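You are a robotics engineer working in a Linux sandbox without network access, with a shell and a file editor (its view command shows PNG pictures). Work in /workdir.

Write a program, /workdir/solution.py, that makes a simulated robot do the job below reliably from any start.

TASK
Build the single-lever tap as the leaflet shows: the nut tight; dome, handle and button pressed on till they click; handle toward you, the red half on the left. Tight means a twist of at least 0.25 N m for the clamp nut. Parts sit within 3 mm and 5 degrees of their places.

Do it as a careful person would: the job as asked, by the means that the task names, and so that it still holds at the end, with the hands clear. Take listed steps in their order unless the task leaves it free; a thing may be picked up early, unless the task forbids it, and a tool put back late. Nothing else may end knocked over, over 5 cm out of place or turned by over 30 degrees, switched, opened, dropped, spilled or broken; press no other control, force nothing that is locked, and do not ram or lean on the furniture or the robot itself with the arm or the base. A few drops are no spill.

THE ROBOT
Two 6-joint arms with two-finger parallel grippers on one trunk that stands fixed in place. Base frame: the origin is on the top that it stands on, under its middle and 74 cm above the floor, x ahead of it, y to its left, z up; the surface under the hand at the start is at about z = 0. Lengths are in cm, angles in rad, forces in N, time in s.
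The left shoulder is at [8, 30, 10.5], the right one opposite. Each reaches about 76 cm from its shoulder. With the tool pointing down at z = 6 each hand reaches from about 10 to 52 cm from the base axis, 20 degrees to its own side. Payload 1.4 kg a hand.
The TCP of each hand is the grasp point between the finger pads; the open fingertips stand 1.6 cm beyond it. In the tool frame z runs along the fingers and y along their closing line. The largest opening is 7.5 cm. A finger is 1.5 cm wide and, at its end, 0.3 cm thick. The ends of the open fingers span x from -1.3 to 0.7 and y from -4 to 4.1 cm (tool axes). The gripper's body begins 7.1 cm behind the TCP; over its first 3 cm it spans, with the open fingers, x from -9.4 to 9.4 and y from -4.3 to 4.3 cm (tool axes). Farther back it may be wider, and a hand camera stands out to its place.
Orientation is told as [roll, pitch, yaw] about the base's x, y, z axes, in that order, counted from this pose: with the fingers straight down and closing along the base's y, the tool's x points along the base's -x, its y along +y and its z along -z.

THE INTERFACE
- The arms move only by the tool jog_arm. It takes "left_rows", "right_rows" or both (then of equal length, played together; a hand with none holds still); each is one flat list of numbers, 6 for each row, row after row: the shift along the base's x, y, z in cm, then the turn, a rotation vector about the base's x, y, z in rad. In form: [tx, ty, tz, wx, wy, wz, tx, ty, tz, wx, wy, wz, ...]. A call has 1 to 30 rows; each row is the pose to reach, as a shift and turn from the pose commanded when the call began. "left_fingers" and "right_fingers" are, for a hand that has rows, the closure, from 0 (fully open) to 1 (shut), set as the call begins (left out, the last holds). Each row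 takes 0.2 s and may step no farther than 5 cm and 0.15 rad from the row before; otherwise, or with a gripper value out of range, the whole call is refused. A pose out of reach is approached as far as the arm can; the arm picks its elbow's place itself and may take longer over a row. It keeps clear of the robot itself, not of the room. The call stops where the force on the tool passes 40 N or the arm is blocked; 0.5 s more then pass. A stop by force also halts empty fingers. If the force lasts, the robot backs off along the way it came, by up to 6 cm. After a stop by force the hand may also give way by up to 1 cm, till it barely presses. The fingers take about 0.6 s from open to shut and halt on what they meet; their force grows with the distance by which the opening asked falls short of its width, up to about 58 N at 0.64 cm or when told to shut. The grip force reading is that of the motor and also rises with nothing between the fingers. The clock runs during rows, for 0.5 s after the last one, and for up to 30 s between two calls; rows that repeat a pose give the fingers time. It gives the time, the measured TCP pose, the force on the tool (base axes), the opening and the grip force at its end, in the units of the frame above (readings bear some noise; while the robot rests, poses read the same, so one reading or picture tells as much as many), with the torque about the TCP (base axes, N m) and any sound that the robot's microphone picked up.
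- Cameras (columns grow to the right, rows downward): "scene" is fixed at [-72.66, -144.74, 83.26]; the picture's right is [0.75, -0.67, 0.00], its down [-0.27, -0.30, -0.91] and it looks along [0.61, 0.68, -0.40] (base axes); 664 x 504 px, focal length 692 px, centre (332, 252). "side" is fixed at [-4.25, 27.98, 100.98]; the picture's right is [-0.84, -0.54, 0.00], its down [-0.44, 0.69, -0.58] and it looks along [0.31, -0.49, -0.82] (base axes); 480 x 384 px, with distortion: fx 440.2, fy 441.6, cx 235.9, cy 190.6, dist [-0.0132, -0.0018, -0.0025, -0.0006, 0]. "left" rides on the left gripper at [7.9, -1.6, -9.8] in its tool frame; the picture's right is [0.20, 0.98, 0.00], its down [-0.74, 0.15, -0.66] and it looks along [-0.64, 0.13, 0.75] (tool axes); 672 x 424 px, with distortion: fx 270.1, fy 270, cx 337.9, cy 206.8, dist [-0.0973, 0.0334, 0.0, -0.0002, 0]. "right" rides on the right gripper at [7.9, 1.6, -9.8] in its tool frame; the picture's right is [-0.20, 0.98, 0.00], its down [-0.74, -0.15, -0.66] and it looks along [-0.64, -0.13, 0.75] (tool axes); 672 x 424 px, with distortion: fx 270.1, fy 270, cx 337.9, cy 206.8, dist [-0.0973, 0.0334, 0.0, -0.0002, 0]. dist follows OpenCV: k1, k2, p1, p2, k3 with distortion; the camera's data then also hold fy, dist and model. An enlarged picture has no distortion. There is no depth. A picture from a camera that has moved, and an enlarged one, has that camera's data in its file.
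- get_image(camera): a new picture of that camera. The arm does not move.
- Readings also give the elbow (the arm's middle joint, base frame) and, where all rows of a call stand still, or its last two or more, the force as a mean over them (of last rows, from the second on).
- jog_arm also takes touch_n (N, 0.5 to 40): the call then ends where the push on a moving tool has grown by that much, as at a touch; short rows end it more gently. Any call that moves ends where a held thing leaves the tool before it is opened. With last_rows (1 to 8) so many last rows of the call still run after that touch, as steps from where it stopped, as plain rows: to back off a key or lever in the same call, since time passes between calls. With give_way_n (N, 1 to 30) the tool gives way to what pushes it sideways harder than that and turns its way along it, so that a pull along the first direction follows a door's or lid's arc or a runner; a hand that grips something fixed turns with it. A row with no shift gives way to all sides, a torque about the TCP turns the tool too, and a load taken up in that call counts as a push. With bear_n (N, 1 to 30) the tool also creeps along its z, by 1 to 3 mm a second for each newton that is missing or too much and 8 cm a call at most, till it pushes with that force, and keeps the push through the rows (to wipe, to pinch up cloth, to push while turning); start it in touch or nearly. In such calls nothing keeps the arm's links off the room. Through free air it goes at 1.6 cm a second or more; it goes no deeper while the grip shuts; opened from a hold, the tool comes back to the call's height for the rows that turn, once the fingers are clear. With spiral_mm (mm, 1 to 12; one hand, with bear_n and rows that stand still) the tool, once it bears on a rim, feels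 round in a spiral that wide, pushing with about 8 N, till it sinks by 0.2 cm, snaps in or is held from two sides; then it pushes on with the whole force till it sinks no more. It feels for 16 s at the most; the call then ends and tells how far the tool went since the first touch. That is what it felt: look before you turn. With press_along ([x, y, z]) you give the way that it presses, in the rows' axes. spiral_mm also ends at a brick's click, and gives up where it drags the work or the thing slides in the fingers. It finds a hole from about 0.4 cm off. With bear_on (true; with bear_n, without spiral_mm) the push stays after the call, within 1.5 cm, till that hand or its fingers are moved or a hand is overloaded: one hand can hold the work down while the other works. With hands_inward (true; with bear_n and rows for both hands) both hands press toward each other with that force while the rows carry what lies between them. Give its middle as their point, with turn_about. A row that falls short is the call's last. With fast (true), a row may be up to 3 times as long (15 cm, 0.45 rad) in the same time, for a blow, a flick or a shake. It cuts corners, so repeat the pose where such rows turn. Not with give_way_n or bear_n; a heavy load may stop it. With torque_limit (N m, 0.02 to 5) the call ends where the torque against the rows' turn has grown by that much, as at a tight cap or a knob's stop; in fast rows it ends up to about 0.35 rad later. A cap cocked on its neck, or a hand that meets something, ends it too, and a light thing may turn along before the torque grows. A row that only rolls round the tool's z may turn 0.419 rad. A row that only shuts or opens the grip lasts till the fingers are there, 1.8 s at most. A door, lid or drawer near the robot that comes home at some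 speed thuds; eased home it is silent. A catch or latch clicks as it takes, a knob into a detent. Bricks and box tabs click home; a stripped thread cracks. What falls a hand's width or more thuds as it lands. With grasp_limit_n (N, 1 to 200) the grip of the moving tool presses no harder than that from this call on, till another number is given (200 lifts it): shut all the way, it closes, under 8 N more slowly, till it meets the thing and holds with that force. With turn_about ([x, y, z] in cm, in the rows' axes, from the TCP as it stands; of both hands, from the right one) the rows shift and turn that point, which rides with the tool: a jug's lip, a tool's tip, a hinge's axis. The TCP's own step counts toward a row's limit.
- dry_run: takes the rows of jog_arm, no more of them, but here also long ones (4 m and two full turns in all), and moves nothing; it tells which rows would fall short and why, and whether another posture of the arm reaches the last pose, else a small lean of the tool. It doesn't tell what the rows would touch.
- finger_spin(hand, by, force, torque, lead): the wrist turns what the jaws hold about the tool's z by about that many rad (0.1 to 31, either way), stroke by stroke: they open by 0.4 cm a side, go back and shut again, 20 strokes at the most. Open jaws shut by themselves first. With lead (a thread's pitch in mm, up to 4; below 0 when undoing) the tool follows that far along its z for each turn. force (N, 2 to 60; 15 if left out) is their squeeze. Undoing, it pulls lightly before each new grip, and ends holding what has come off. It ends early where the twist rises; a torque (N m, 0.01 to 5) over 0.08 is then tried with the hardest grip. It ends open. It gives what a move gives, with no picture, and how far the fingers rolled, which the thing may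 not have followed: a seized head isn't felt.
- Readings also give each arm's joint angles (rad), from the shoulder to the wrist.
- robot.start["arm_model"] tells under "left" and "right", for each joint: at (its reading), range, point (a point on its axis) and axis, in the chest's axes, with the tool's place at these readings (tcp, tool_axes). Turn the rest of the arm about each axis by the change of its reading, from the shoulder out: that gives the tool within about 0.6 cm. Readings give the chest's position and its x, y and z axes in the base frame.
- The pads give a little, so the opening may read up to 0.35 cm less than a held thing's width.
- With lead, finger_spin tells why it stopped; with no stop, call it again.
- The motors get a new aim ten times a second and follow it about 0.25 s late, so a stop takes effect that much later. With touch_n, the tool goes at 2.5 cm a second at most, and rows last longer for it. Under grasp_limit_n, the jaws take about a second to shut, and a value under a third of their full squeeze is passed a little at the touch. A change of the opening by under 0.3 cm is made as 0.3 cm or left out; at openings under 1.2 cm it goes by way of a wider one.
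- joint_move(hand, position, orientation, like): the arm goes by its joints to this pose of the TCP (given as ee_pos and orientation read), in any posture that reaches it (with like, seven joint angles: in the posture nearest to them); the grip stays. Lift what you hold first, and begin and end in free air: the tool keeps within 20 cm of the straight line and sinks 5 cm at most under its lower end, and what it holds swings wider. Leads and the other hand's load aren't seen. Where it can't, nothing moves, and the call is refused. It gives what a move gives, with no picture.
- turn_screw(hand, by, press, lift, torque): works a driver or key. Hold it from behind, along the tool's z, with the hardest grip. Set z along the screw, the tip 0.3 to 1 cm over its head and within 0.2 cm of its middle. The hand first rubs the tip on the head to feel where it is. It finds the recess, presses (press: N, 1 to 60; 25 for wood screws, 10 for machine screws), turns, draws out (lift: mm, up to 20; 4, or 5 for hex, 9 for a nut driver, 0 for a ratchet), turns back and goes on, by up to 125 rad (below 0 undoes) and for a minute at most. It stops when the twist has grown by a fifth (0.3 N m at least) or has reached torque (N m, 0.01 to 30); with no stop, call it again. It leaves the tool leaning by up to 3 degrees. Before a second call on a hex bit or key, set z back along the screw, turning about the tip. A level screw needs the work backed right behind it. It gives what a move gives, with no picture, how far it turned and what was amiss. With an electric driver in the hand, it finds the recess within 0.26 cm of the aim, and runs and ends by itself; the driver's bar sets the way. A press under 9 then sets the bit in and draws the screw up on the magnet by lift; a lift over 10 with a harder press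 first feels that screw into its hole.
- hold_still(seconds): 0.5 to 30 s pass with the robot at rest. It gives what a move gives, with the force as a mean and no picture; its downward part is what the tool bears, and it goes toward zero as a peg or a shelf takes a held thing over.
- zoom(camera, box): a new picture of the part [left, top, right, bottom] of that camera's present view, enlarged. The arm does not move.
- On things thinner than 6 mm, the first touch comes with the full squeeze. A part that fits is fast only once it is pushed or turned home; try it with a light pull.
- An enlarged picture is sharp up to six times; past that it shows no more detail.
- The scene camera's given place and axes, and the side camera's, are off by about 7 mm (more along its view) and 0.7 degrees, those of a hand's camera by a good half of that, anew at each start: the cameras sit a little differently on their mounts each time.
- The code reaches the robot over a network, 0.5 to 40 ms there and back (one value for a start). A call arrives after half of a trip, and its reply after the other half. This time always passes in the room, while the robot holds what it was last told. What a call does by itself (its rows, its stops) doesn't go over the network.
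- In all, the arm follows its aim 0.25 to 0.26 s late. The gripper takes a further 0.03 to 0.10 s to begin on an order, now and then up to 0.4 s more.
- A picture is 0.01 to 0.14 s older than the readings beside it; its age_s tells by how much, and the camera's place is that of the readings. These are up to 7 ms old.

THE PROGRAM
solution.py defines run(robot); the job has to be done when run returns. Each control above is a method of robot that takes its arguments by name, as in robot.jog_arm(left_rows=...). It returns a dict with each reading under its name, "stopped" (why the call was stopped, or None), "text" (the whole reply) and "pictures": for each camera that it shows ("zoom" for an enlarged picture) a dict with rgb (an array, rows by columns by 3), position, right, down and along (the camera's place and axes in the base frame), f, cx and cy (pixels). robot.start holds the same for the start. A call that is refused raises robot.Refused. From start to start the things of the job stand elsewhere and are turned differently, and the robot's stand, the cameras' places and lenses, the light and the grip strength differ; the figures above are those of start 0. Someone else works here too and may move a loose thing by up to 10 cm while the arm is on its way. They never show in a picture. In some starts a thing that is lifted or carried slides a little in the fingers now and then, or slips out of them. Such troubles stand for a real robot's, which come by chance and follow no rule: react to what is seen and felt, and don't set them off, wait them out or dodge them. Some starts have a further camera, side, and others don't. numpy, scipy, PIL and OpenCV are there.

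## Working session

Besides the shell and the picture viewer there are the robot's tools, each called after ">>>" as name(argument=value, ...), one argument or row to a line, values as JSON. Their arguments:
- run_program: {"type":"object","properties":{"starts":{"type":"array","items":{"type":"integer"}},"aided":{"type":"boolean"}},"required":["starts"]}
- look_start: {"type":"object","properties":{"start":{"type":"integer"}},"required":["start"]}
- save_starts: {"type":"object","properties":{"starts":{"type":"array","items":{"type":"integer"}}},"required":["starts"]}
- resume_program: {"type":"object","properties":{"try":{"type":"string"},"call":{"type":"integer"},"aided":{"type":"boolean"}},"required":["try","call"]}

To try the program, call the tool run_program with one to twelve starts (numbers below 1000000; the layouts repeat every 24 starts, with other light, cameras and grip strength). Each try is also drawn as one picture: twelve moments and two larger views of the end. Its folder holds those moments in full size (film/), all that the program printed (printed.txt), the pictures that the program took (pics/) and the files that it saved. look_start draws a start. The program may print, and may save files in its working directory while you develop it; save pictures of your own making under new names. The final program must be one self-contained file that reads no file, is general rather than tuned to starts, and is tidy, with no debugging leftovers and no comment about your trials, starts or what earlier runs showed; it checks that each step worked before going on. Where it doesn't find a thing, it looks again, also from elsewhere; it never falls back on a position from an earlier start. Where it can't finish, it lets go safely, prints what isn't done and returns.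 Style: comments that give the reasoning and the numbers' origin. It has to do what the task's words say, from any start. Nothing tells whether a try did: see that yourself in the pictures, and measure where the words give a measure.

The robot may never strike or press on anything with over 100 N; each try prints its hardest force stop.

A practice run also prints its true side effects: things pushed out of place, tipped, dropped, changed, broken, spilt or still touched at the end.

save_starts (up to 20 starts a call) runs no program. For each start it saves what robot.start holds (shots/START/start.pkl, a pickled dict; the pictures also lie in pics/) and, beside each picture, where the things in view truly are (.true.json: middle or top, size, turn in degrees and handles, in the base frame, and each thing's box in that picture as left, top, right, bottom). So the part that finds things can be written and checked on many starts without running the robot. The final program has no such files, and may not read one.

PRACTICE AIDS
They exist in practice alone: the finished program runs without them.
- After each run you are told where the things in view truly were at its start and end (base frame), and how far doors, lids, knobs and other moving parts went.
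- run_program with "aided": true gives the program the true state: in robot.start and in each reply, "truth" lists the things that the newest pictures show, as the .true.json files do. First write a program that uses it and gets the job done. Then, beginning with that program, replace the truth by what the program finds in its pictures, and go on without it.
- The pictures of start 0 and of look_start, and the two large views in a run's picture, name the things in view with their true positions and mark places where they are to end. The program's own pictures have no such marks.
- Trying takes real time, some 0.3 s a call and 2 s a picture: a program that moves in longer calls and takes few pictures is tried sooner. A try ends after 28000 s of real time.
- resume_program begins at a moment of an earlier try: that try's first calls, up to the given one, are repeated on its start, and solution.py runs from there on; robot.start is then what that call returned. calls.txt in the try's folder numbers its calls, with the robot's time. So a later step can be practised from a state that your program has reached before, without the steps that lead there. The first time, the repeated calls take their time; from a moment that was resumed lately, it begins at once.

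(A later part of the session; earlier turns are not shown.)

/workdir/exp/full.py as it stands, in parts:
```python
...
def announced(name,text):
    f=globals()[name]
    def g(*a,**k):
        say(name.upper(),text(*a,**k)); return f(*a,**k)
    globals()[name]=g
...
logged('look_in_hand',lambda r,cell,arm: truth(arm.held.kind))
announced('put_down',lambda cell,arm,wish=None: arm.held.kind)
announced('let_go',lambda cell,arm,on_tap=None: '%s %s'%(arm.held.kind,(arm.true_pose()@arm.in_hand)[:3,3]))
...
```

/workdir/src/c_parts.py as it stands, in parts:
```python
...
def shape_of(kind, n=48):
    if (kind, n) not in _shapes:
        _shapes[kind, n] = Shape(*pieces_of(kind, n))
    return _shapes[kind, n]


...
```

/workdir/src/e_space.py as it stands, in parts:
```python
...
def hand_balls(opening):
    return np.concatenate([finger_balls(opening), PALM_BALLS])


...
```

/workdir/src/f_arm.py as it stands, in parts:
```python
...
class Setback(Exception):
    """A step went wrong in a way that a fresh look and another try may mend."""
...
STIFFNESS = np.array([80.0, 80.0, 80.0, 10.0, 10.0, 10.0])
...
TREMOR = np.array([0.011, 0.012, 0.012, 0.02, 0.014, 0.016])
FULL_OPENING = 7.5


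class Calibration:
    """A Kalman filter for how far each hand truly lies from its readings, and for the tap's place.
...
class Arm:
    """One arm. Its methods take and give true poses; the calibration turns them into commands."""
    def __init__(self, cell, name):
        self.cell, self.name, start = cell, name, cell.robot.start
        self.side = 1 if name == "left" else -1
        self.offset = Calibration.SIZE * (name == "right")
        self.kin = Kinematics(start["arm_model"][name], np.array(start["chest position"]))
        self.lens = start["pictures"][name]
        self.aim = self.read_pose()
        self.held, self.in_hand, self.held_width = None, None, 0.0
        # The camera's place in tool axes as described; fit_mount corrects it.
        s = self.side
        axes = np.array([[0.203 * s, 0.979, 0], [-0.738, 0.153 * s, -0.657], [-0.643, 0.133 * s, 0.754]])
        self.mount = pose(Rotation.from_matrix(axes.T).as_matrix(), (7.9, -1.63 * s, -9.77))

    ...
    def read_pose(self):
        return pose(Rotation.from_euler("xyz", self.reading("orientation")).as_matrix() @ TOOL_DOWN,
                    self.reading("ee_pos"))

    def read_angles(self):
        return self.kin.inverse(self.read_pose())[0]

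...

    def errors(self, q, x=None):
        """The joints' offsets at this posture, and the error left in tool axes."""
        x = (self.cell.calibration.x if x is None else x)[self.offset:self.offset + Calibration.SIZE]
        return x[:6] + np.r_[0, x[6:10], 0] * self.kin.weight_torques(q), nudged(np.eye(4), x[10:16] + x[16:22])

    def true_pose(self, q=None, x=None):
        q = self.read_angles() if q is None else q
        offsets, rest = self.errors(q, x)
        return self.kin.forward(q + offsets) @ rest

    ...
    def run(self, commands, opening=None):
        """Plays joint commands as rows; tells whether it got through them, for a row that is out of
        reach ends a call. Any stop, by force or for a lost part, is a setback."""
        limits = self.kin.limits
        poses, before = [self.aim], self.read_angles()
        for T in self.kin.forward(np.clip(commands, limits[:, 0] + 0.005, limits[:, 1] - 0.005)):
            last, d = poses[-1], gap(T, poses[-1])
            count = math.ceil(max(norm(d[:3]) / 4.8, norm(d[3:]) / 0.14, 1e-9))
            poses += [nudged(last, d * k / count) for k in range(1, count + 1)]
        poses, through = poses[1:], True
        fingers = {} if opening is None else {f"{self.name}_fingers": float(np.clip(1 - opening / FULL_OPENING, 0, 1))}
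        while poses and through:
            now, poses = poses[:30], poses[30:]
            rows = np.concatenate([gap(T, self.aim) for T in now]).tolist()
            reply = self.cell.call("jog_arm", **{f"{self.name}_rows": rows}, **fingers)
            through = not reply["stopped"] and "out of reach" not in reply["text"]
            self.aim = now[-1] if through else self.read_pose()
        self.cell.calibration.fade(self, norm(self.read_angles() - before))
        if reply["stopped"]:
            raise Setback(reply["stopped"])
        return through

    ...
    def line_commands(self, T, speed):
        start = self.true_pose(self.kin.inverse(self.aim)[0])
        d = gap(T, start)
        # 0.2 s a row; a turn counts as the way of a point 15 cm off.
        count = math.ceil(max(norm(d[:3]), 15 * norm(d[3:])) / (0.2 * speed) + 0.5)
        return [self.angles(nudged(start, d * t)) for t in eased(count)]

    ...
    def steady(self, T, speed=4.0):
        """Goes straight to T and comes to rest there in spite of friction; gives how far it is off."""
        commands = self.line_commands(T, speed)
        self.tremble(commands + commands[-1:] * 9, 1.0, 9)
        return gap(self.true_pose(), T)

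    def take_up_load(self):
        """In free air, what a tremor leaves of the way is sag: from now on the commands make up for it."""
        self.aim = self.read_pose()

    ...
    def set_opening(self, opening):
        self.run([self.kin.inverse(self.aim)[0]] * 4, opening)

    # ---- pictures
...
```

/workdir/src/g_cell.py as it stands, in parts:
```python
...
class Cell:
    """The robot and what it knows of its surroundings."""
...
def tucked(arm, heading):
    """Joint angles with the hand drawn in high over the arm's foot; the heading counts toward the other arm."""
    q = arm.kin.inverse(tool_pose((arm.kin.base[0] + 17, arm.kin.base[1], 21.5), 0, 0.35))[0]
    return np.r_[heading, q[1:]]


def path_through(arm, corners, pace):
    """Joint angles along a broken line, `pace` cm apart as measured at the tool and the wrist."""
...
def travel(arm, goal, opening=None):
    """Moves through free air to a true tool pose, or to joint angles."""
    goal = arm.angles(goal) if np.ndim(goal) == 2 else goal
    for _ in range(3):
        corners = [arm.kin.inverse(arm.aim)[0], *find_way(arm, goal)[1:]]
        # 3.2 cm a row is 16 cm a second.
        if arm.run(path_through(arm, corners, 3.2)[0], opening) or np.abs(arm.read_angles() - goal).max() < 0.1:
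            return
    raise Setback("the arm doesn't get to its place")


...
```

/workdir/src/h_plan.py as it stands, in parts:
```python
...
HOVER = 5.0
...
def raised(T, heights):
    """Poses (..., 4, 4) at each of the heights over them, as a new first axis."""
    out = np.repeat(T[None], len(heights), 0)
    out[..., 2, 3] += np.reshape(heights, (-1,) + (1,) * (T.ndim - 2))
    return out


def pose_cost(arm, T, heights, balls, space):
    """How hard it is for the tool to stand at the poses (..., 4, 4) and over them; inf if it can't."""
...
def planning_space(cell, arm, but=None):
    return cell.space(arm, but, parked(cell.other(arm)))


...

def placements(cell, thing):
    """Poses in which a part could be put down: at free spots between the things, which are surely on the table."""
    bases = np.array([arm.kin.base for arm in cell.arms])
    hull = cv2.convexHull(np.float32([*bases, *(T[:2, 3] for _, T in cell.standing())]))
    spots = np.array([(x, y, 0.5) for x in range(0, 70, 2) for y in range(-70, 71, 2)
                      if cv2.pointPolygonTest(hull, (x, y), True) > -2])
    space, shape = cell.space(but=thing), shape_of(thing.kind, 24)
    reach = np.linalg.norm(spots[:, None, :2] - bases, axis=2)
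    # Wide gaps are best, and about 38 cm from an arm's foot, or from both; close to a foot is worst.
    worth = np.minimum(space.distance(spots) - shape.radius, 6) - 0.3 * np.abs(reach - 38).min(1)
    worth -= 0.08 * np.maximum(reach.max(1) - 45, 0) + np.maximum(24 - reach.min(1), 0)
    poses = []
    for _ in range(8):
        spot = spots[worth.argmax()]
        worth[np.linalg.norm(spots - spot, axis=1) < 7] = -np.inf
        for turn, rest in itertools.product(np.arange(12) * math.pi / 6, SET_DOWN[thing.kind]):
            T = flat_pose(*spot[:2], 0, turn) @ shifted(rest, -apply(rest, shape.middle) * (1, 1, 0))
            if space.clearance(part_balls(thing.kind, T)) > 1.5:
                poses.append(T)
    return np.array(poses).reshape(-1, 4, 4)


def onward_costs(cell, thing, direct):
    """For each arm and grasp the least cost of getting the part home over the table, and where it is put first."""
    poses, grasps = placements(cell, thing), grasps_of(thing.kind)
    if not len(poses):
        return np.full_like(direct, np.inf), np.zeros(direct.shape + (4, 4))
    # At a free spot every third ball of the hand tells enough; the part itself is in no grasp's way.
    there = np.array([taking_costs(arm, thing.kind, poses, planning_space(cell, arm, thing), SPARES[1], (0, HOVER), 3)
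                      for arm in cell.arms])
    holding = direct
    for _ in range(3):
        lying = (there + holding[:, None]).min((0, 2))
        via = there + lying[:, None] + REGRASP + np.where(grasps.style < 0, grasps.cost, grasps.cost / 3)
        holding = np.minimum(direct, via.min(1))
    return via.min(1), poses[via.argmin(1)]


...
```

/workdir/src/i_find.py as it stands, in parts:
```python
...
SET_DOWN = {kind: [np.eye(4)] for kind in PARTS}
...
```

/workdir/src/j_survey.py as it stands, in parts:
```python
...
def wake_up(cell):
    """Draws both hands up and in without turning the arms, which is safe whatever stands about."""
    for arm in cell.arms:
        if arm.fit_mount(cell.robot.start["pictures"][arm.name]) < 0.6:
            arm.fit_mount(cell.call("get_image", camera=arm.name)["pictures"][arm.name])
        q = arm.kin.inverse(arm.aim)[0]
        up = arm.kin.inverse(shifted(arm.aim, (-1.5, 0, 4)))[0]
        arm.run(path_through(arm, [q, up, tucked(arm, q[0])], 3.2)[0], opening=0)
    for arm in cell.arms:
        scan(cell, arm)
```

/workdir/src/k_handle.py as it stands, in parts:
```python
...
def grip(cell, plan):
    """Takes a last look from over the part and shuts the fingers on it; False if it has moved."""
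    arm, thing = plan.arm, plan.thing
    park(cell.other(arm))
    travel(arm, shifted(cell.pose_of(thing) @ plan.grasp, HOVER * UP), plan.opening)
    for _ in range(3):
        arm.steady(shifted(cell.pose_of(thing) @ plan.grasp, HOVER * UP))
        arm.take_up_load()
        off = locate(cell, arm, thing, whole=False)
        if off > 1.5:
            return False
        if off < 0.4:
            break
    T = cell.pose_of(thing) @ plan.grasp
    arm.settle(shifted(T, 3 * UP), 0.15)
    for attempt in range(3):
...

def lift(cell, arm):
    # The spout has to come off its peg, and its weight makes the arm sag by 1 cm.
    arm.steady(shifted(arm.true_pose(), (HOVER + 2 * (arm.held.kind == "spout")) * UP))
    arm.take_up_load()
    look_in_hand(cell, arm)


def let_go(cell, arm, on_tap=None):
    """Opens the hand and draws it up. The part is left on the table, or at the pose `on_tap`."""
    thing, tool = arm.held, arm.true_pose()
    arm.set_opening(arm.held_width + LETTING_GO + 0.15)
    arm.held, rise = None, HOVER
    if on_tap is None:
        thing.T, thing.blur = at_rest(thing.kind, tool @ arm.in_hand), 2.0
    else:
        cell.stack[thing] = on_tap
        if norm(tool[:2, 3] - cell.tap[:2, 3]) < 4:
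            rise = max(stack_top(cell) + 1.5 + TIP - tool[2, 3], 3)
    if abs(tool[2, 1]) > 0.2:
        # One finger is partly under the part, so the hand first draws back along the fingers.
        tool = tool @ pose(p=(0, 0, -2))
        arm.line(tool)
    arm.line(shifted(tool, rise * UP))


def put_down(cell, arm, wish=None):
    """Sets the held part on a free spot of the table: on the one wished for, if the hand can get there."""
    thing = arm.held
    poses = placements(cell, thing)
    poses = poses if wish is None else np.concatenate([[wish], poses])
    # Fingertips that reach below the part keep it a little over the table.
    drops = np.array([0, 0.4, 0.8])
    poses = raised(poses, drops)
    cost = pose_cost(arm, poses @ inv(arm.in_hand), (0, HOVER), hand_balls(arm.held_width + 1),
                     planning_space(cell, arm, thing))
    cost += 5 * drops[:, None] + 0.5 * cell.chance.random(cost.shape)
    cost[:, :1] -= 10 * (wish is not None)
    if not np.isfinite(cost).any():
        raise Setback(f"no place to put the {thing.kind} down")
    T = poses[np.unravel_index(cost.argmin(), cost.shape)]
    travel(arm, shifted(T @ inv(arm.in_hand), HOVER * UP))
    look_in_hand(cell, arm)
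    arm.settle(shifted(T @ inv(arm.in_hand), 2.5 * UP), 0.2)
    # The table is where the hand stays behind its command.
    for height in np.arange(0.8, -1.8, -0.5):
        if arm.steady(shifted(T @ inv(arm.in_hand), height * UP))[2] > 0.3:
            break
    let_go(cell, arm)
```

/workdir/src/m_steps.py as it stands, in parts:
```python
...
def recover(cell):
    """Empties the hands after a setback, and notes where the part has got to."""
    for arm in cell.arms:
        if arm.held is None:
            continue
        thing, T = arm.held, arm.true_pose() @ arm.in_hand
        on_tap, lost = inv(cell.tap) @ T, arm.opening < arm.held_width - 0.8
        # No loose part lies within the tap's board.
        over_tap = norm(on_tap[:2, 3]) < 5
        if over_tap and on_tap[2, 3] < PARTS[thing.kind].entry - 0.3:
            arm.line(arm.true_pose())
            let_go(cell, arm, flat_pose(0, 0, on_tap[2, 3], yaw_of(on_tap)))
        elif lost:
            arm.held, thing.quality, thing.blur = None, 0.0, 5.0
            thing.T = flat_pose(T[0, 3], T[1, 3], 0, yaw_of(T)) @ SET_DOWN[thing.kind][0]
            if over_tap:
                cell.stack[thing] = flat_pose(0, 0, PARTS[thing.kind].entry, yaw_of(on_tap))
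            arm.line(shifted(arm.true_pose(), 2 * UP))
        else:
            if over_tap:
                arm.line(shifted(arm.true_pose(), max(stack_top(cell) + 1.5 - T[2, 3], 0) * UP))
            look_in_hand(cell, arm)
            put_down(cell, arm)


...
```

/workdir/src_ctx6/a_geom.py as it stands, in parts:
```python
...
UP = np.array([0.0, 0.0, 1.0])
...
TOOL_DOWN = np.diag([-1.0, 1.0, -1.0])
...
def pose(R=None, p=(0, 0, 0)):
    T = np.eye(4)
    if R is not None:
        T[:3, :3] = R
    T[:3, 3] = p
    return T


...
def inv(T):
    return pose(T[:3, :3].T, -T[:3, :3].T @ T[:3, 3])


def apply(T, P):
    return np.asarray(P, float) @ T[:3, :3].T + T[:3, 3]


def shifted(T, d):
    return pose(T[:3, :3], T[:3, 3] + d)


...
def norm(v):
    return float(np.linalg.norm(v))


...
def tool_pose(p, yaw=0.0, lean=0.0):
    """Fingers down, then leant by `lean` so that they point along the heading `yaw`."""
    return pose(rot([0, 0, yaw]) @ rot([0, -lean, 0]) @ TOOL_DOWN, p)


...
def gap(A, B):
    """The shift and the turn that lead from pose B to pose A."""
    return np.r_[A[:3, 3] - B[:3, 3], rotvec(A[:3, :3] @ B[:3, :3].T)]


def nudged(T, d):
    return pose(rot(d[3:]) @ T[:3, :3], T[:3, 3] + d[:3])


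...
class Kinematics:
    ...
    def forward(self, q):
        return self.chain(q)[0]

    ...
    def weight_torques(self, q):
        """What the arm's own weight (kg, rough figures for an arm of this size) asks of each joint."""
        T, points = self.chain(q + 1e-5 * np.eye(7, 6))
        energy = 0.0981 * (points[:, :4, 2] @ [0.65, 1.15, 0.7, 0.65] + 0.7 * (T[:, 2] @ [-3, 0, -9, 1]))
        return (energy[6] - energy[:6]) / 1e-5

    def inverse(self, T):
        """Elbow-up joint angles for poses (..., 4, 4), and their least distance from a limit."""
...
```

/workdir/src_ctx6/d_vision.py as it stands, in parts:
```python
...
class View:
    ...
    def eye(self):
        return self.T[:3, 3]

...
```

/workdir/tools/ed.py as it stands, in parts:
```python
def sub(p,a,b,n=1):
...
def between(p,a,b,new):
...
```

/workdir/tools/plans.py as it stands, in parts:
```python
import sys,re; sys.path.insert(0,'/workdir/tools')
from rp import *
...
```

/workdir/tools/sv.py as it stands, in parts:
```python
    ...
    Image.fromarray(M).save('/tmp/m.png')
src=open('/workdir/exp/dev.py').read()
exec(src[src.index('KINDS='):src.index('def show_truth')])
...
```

```bash
cd /workdir; cat > /tmp/e6.py <<'EOF'
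import sys; sys.path.insert(0,'/workdir/tools')
from ed import *
sub('src/f_arm.py','''FULL_OPENING = 7.5
''','''FULL_OPENING = 7.5
# Only the spout is heavy enough to bend the arm much: its weight (N) and centre, by the joints' wind-up.
SPOUT_WEIGHT, SPOUT_CENTRE = 4.5, (6.0, 0, 4.1)
''')
sub('src/f_arm.py','''        self.aim = self.read_pose()
        self.held, self.in_hand, self.held_width = None, None, 0.0
''','''        self.held, self.in_hand, self.held_width, self.load = None, np.eye(4), 0.0, 0.0
        self.take_up_load()
''')
sub('src/f_arm.py','''    def errors(self, q, x=None):''','''    def load_torques(self, q):
        """What the load asks of each joint at the angles (..., 6)."""
        T = self.kin.forward(q[..., None, :] + 1e-5 * np.eye(7, 6))
        energy = self.load / 100 * T[..., 2, :] @ self.in_hand @ (*SPOUT_CENTRE, 1)
        return (energy[..., 6:] - energy[..., :6]) / 1e-5

    def command(self, q):
        """The pose to be sent for joint angles (..., 6): it winds the joints up to bear the load."""
        limits = self.kin.limits + (0.005, -0.005)
        return self.kin.forward(np.clip(q - self.load_torques(q) / STIFFNESS, *limits.T))

    def errors(self, q, x=None):''')
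sub('src/f_arm.py','''        return x[:6] + np.r_[0, x[6:10], 0] * self.kin.weight_torques(q), nudged(np.eye(4), x[10:16] + x[16:22])''','''        torques = self.kin.weight_torques(q) + (self.load and self.load_torques(q))
        return x[:6] + np.r_[0, x[6:10], 0] * torques, nudged(np.eye(4), x[10:16] + x[16:22])''')
sub('src/f_arm.py','''        limits = self.kin.limits
        poses, before = [self.aim], self.read_angles()
        for T in self.kin.forward(np.clip(commands, limits[:, 0] + 0.005, limits[:, 1] - 0.005)):
''','''        poses, before = [self.sent], self.read_angles()
        for T in self.command(np.array(commands)):
''')
sub('src/f_arm.py','gap(T, self.aim) for T in now','gap(T, self.sent) for T in now')
sub('src/f_arm.py','''            self.aim = now[-1] if through else self.read_pose()
''','''            self.aim, self.sent = commands[-1], now[-1]
        if not through:
            self.take_up_load()
''')
sub('src/f_arm.py','self.true_pose(self.kin.inverse(self.aim)[0])','self.true_pose(self.aim)')
sub('src/f_arm.py','''        self.aim = self.read_pose()

    def settle''','''        self.aim = self.read_angles()
        self.sent = self.command(self.aim)

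    def settle''')
sub('src/f_arm.py','''        self.run([self.kin.inverse(self.aim)[0]] * 4, opening)
''','''        self.run([self.aim] * 4, opening)

    def set_load(self, load):
        """Takes a weight onto the arm, or leaves it to what the part stands on."""
        if load != self.load:
            self.load = load
            self.run([self.aim] * 2)
''')
sub('src/g_cell.py','[arm.kin.inverse(arm.aim)[0], *find_way','[arm.aim, *find_way')
sub('src/j_survey.py','''        q = arm.kin.inverse(arm.aim)[0]
        up = arm.kin.inverse(shifted(arm.aim, (-1.5, 0, 4)))[0]
        arm.run(path_through(arm, [q, up, tucked(arm, q[0])], 3.2)[0], opening=0)''','''        up = arm.kin.inverse(shifted(arm.read_pose(), (-1.5, 0, 4)))[0]
        arm.run(path_through(arm, [arm.aim, up, tucked(arm, up[0])], 3.2)[0], opening=0)''')
between('src/k_handle.py','def lift(','    arm.take_up_load()','''def lift(cell, arm):
    spout = arm.held.kind == "spout"
    arm.set_load(SPOUT_WEIGHT * spout)
    # The spout has to come off its peg.
    arm.steady(shifted(arm.true_pose(), (HOVER + 1.5 * spout) * UP))
''')
sub('src/k_handle.py','''    thing, tool = arm.held, arm.true_pose()
    arm.set_opening(''','''    arm.set_load(0.0)
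    thing, tool = arm.held, arm.true_pose()
    arm.set_opening(''')
between('src/k_handle.py','def put_down(','    travel(arm, shifted(T @ inv(arm.in_hand), HOVER','''def choose_place(cell, arm, wish):
    """A pose for the held part on a free spot of the table: the one wished for, if the hand can get there."""
    thing, vertices = arm.held, shape_of(arm.held.kind, 24).vertices
    hanging = [tool @ arm.in_hand for tool in (arm.true_pose(), tool_pose(UP, 0, 0.4))]
    # A part that has turned in the fingers may fit none of its rests; then it is set down as it hangs.
    for rests in (SET_DOWN[thing.kind], [shifted(T, -apply(T, vertices)[:, 2].min() * UP) for T in hanging]):
        # Fingertips that reach below the part keep it a little over the table.
        drops = np.array([0, 0.4, 0.8])
        poses = raised(np.concatenate([np.reshape(wish, (-1, 4, 4)), placements(cell, thing, rests)]), drops)
        cost = pose_cost(arm, poses @ inv(arm.in_hand), (0, HOVER), hand_balls(arm.held_width + 1),
                         planning_space(cell, arm, thing))
        cost += 5 * drops[:, None] + 0.5 * cell.chance.random(cost.shape)
        cost[:, :len(wish)] -= 6
        if np.isfinite(cost).any():
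            return poses[np.unravel_index(cost.argmin(), cost.shape)]
    raise Setback(f"no place to put the {thing.kind} down")


def put_down(cell, arm, *wish):
    T = choose_place(cell, arm, wish)
''')
sub('src/h_plan.py','def placements(cell, thing):','def placements(cell, thing, rests):')
sub('src/h_plan.py','math.pi / 6, SET_DOWN[thing.kind]):','math.pi / 6, rests):')
sub('src/h_plan.py','placements(cell, thing), grasps_of','placements(cell, thing, SET_DOWN[thing.kind]), grasps_of')
sub('src/m_steps.py','''        over_tap = norm(on_tap[:2, 3]) < 5
''','''        over_tap = norm(on_tap[:2, 3]) < 5
        if lost:
            arm.load = 0.0
            arm.take_up_load()
''')
sub('exp/dev.py',"announced('put_down',lambda cell,arm,wish=None:","announced('put_down',lambda cell,arm,*wish:")
open('/workdir/exp/dev.py','a').write('''
_tul=Arm.take_up_load
def tul(self):
    if self.load: print(json.dumps([self.read_angles().tolist(),self.kin.inverse(self.robot_cmd)[0].tolist(),self.in_hand.tolist(),self.name,sys._getframe(1).f_code.co_name]),file=open('weigh.txt','a'))
    _tul(self)
Arm.take_up_load=tul
_c2=Cell.call
def call(self,name,**k):
    r=_c2(self,name,**k)
    for a in self.arms:
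        if not hasattr(a,'robot_cmd'): a.robot_cmd=pose(Rotation.from_euler("xyz", self.robot.start[a.name+"_orientation"]).as_matrix() @ TOOL_DOWN,self.robot.start[a.name+"_ee_pos"])
        if name=='jog_arm' and a.name+'_rows' in k: a.robot_cmd=nudged(a.robot_cmd,np.array(k[a.name+'_rows'][-6:]))
    return r
Cell.call=call
''')
EOF
python /tmp/e6.py; grep -n "\.aim\|\.sent" src/*.py; python tools/build.py exp/dev.py exp/full.py
```

```text
src/f_arm.py:135:        poses, before = [self.sent], self.read_angles()
src/f_arm.py:144:            rows = np.concatenate([gap(T, self.sent) for T in now]).tolist()
src/f_arm.py:147:            self.aim, self.sent = commands[-1], now[-1]
src/f_arm.py:164:        start = self.true_pose(self.aim)
src/f_arm.py:181:        self.aim = self.read_angles()
src/f_arm.py:182:        self.sent = self.command(self.aim)
src/f_arm.py:194:        self.run([self.aim] * 4, opening)
src/f_arm.py:200:            self.run([self.aim] * 2)
src/g_cell.py:209:        corners = [arm.aim, *find_way(arm, goal)[1:]]
src/j_survey.py:251:        arm.run(path_through(arm, [arm.aim, up, tucked(arm, up[0])], 3.2)[0], opening=0)Traceback (most recent call last):
  File "/tmp/e6.py", line 100, in <module>
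    sub('exp/dev.py',"announced('put_down',lambda cell,arm,wish=None:","announced('put_down',lambda cell,arm,*wish:")
    ~~~^^^^^^^^^^^^^^^^^^^^^^^^^^^^^^^^^^^^^^^^^^^^^^^^^^^^^^^^^^^^^^^^^^^^^^^^^^^^^^^^^^^^^^^^^^^^^^^^^^^^^^^^^^^^^^
  File "/workdir/tools/ed.py", line 2, in sub
    p='/workdir/'+p; s=open(p).read(); assert s.count(a)>=1,(p,a); open(p,'w').write(s.replace(a,b) if n==0 else s.replace(a,b,n))
                                              ^^^^^^^^^^^^^
AssertionError: ('/workdir/exp/dev.py', "announced('put_down',lambda cell,arm,wish=None:")
```

>>> run_program(
  starts=[8],
  aided=true,
)

```text
start 8: the program ran to its end; ended at 886 s after 504 calls; force stops 0; side effects: none; picture: runs/026_start8/film.png
truly, at the start (base frame, cm): base ring middle [52.1, 20.3, 0.6], turned 135.0 degrees; glide ring middle [38.5, 51.0, 1.8], turned -16.0 degrees; tap spout middle [65.6, 30.3, 2.6], turned -61.0 degrees; glide ring middle [36.0, 42.4, 1.8], turned -16.0 degrees; tap cartridge middle [25.8, 5.4, 3.0], turned 69.0 degrees; clamp nut middle [43.3, 14.4, 1.3], turned 148.0 degrees; dome cover middle [15.8, 13.6, 1.8], turned 6.0 degrees; tap handle middle [38.5, 30.3, 1.7], turned -41.0 degrees; red and blue button middle [18.1, -7.2, 0.5], turned -168.0 degrees; ribbed board middle [37.3, 46.7, 0.8], turned -106.0 degrees; peg board middle [65.7, 34.7, 2.9], turned -128.0 degrees; single-lever tap leaflet middle [54.0, -1.5, 13.3], turned -136.0 degrees
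truly, at the end (base frame, cm): base ring middle [36.4, 19.4, 2.3], turned 151.0 degrees; glide ring middle [36.4, 19.5, 8.3], turned -74.0 degrees; tap spout middle [31.1, 24.9, 7.7], turned -135.0 degrees; glide ring middle [36.4, 19.5, 3.1], turned -58.0 degrees; tap cartridge middle [36.2, 19.6, 11.0], turned -135.0 degrees; clamp nut middle [36.4, 19.4, 10.5], turned -171.0 degrees; dome cover middle [36.4, 19.4, 10.4], turned 79.0 degrees; tap handle middle [34.0, 21.6, 14.4], turned -132.0 degrees; red and blue button middle [36.3, 19.5, 15.2], turned -133.0 degrees; ribbed board middle [37.2, 46.5, 0.8], turned -100.0 degrees; single-lever tap leaflet middle [54.0, -1.5, 13.3], turned -136.0 degrees
The tap is built.
```

```bash
cd /workdir && ls && ls runs | tail -20 && wc -l src/* && cat tools/sm.py
```

```text
exp
pics
resume.txt
runs
shots
solution.py
src
src_ctx6
start0
tools
019_start9
020_start1
020_start20
020_start3
020_start6
021_start1
021_start6
022_start0
023_start0
023_start1
023_start10
023_start11
023_start12
023_start3
023_start4
023_start5
023_start7
023_start8
025_start8
026_start8
   169 src/a_geom.py
   121 src/b_mesh.py
   105 src/c_parts.py
   237 src/d_vision.py
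   125 src/e_space.py
   249 src/f_arm.py
   225 src/g_cell.py
   257 src/h_plan.py
   259 src/i_find.py
   253 src/j_survey.py
   223 src/k_handle.py
   157 src/l_fit.py
   143 src/m_steps.py
    39 src/z_run.py
  2562 total
"""short report of a run: python tools/sm.py RUN [starts]"""
import sys,glob,re
run=sys.argv[1]
for d in sorted(glob.glob(f'/workdir/runs/{run}_start*'),key=lambda d:int(d.split('start')[-1].split('_')[0])):
    if sys.argv[2:] and d.split('start')[-1] not in sys.argv[2:]: continue
    L=open(d+'/out.txt').read().splitlines(); print('##',d.split('/')[-1],L[-1][:60],open(d+'/printed.txt').read().strip().splitlines()[-1:][:1])
    for l in L:
        if 'SETBACK' in l or re.search(r'\] (SWIVEL \w+ -?\d|PUT_DOWN|SURVEY \[.\w+( \w+)?.\])',l) or 'inspected' in l and 'False' in l: print('   ',l[:110])
```

```bash
cd /workdir && grep -n "=====\|gripped\|steady" runs/026_start8/out.txt | head -60
```

```text
53:[39 26s] ===== advance base ring
65:[46 38s]   steady [-0.01  0.09 -0.19 -0.06  0.2   0.19]
69:[48 41s]   steady [ 0.03 -0.13  0.24 -0.01 -0.27 -0.13]
70:[49 44s]   steady [-0.05  0.01  0.04  0.1   0.06 -0.04]
71:[50 47s]   steady [-0.04  0.01 -0.14  0.08 -0.06 -0.02]
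72:[51 49s] gripped True 5.68 57.6 [ 0.2   0.69  1.33  0.81  1.48 -0.27] [-0.02  0.01 -0.12  0.03 -0.03 -0.04]
73:[52 52s]   steady [-0.16  0.08 -0.36  0.26  0.64 -0.01]
80:[56 59s]   steady [ 0.04 -0.09  0.2   0.01 -0.31 -0.02]
87:[58 62s]   steady [ 0.03  0.01  0.01  0.11 -0.01 -0.09]
108:[70 83s] ===== advance glide ring
122:[77 93s]   steady [ 0.02 -0.    0.11  0.04 -0.26  0.03]
127:[79 96s]   steady [ 0.01 -0.05  0.03  0.07 -0.2  -0.12]
128:[80 99s]   steady [ 0.1  -0.06  0.05  0.   -0.24 -0.17]
129:[81 101s] gripped True 5.38 57.6 [-0.37  0.13  2.08  0.61  1.63  0.14] [ 0.1   0.06  0.05  0.08 -0.13 -0.01]
130:[82 104s]   steady [ 0.02 -0.01 -0.05  0.15  0.1   0.  ]
139:[86 111s]   steady [ 0.03 -0.05  0.02 -0.18 -0.   -0.11]
148:[88 114s]   steady [ 0.07  0.05  0.01 -0.12 -0.08  0.14]
172:[100 135s] ===== advance spout
185:[107 149s]   steady [ 0.   -0.04  0.19  0.08 -0.17 -0.18]
189:[109 153s]   steady [ 0.04  0.06 -0.13  0.03  0.15  0.16]
190:[110 155s]   steady [-0.13 -0.09 -0.26 -0.09  0.23  0.06]
191:[111 158s]   steady [ 0.09  0.07  0.32  0.05 -0.31 -0.15]
192:[112 161s]   steady [-0.03  0.07  0.05  0.12  0.12  0.22]
193:[113 163s] gripped True 2.02 58.8 [-0.13  0.92  0.9   0.88  1.2  -0.6 ] [ 0.05 -0.05  0.02  0.04 -0.22 -0.17]
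194:[115 168s]   steady [ 0.62 -0.2   1.45 -0.55 -2.8  -0.53]
200:[120 179s]   steady [-0.96 -0.21 -1.21  1.8   0.73  0.65]
201:[121 182s]   steady [-0.12  0.04  0.03 -0.07  0.04  0.13]
202:[122 185s]   steady [ 0.01  0.08  0.05 -0.09 -0.02  0.05]
203:[123 188s]   steady [-0.09  0.    0.01 -0.06  0.08  0.2 ]
204:[124 191s]   steady [-0.17 -0.12  0.29 -0.57  0.34  0.35]
205:[125 193s]   steady [-0.13 -0.18  0.75 -1.08  0.69  0.54]
216:[133 210s]   steady [ 0.41  0.34 -0.42  1.38 -0.87  0.67]
220:[135 213s]   steady [-0.08  0.06 -0.05 -0.03  0.05  0.11]
221:[136 217s]   steady [-0.09  0.01  0.   -0.11 -0.03  0.2 ]
222:[137 218s] gripped True 2.04 57.5 [ 1.21 -0.41  2.68  0.26  1.61 -0.93] [-0.02 -0.04  0.02 -0.29 -0.2  -0.15]
223:[139 223s]   steady [ 0.21 -0.55  0.72 -1.96 -1.1   0.08]
229:[144 237s]   steady [ 0.16  0.61  0.39 -0.66 -4.24 -1.43]
230:[145 240s]   steady [-0.    0.03 -0.16 -0.4   0.06  0.08]
231:[146 243s]   steady [ 0.09 -0.05  0.01 -0.23  0.01 -0.03]
232:[147 246s]   steady [ 0.11 -0.05  0.01 -0.12 -0.02 -0.03]
233:[148 248s]   steady [ 0.14 -0.03  0.11 -0.3  -0.27 -0.04]
234:[149 251s]   steady [ 0.38  0.1   0.58 -0.2  -1.    0.01]
245:[158 266s]   steady [-0.32 -0.06 -1.19  0.45  0.41  2.45]
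249:[160 269s]   steady [-0.03 -0.1  -0.08  0.05  0.18 -0.29]
253:[162 272s]   steady [-0.01  0.13  0.14  0.01 -0.05  0.32]
254:[163 275s]   steady [ 0.09 -0.06 -0.12  0.06 -0.2  -0.15]
255:[164 278s]   steady [-0.01  0.02  0.03 -0.09  0.05  0.03]
256:[165 281s]   steady [-0.06  0.03  0.01  0.12  0.07  0.07]
257:[166 282s] gripped True 5.43 58.1 [-0.2   0.67  1.35  0.6   2.06  0.53] [ 0.02 -0.01  0.02 -0.05  0.05  0.04]
258:[168 288s]   steady [ 0.12  0.14  0.83  0.39 -1.18  0.29]
265:[172 296s]   steady [-0.3   0.05 -0.51  1.36  0.07 -0.42]
272:[174 299s]   steady [ 0.06 -0.11 -0.04 -0.03 -0.06 -0.12]
276:[176 302s]   steady [-0.    0.03 -0.03 -0.05 -0.01 -0.02]
297:[189 324s] ===== advance glide ring
308:[194 335s]   steady [ 0.03 -0.11 -0.26 -0.08 -0.11  0.07]
313:[196 338s]   steady [ 0.12 -0.01 -0.03  0.09 -0.25 -0.14]
314:[197 341s]   steady [-0.01 -0.08 -0.02 -0.08  0.1   0.03]
315:[198 343s] gripped True 5.38 57.9 [-0.56  0.34  1.81  0.67  1.59  0.01] [ 0.03  0.02  0.04 -0.08  0.03 -0.1 ]
316:[199 347s]   steady [ 0.06 -0.02 -0.01 -0.08  0.   -0.1 ]
325:[203 354s]   steady [ 0.05  0.    0.01 -0.05  0.02 -0.07]
```

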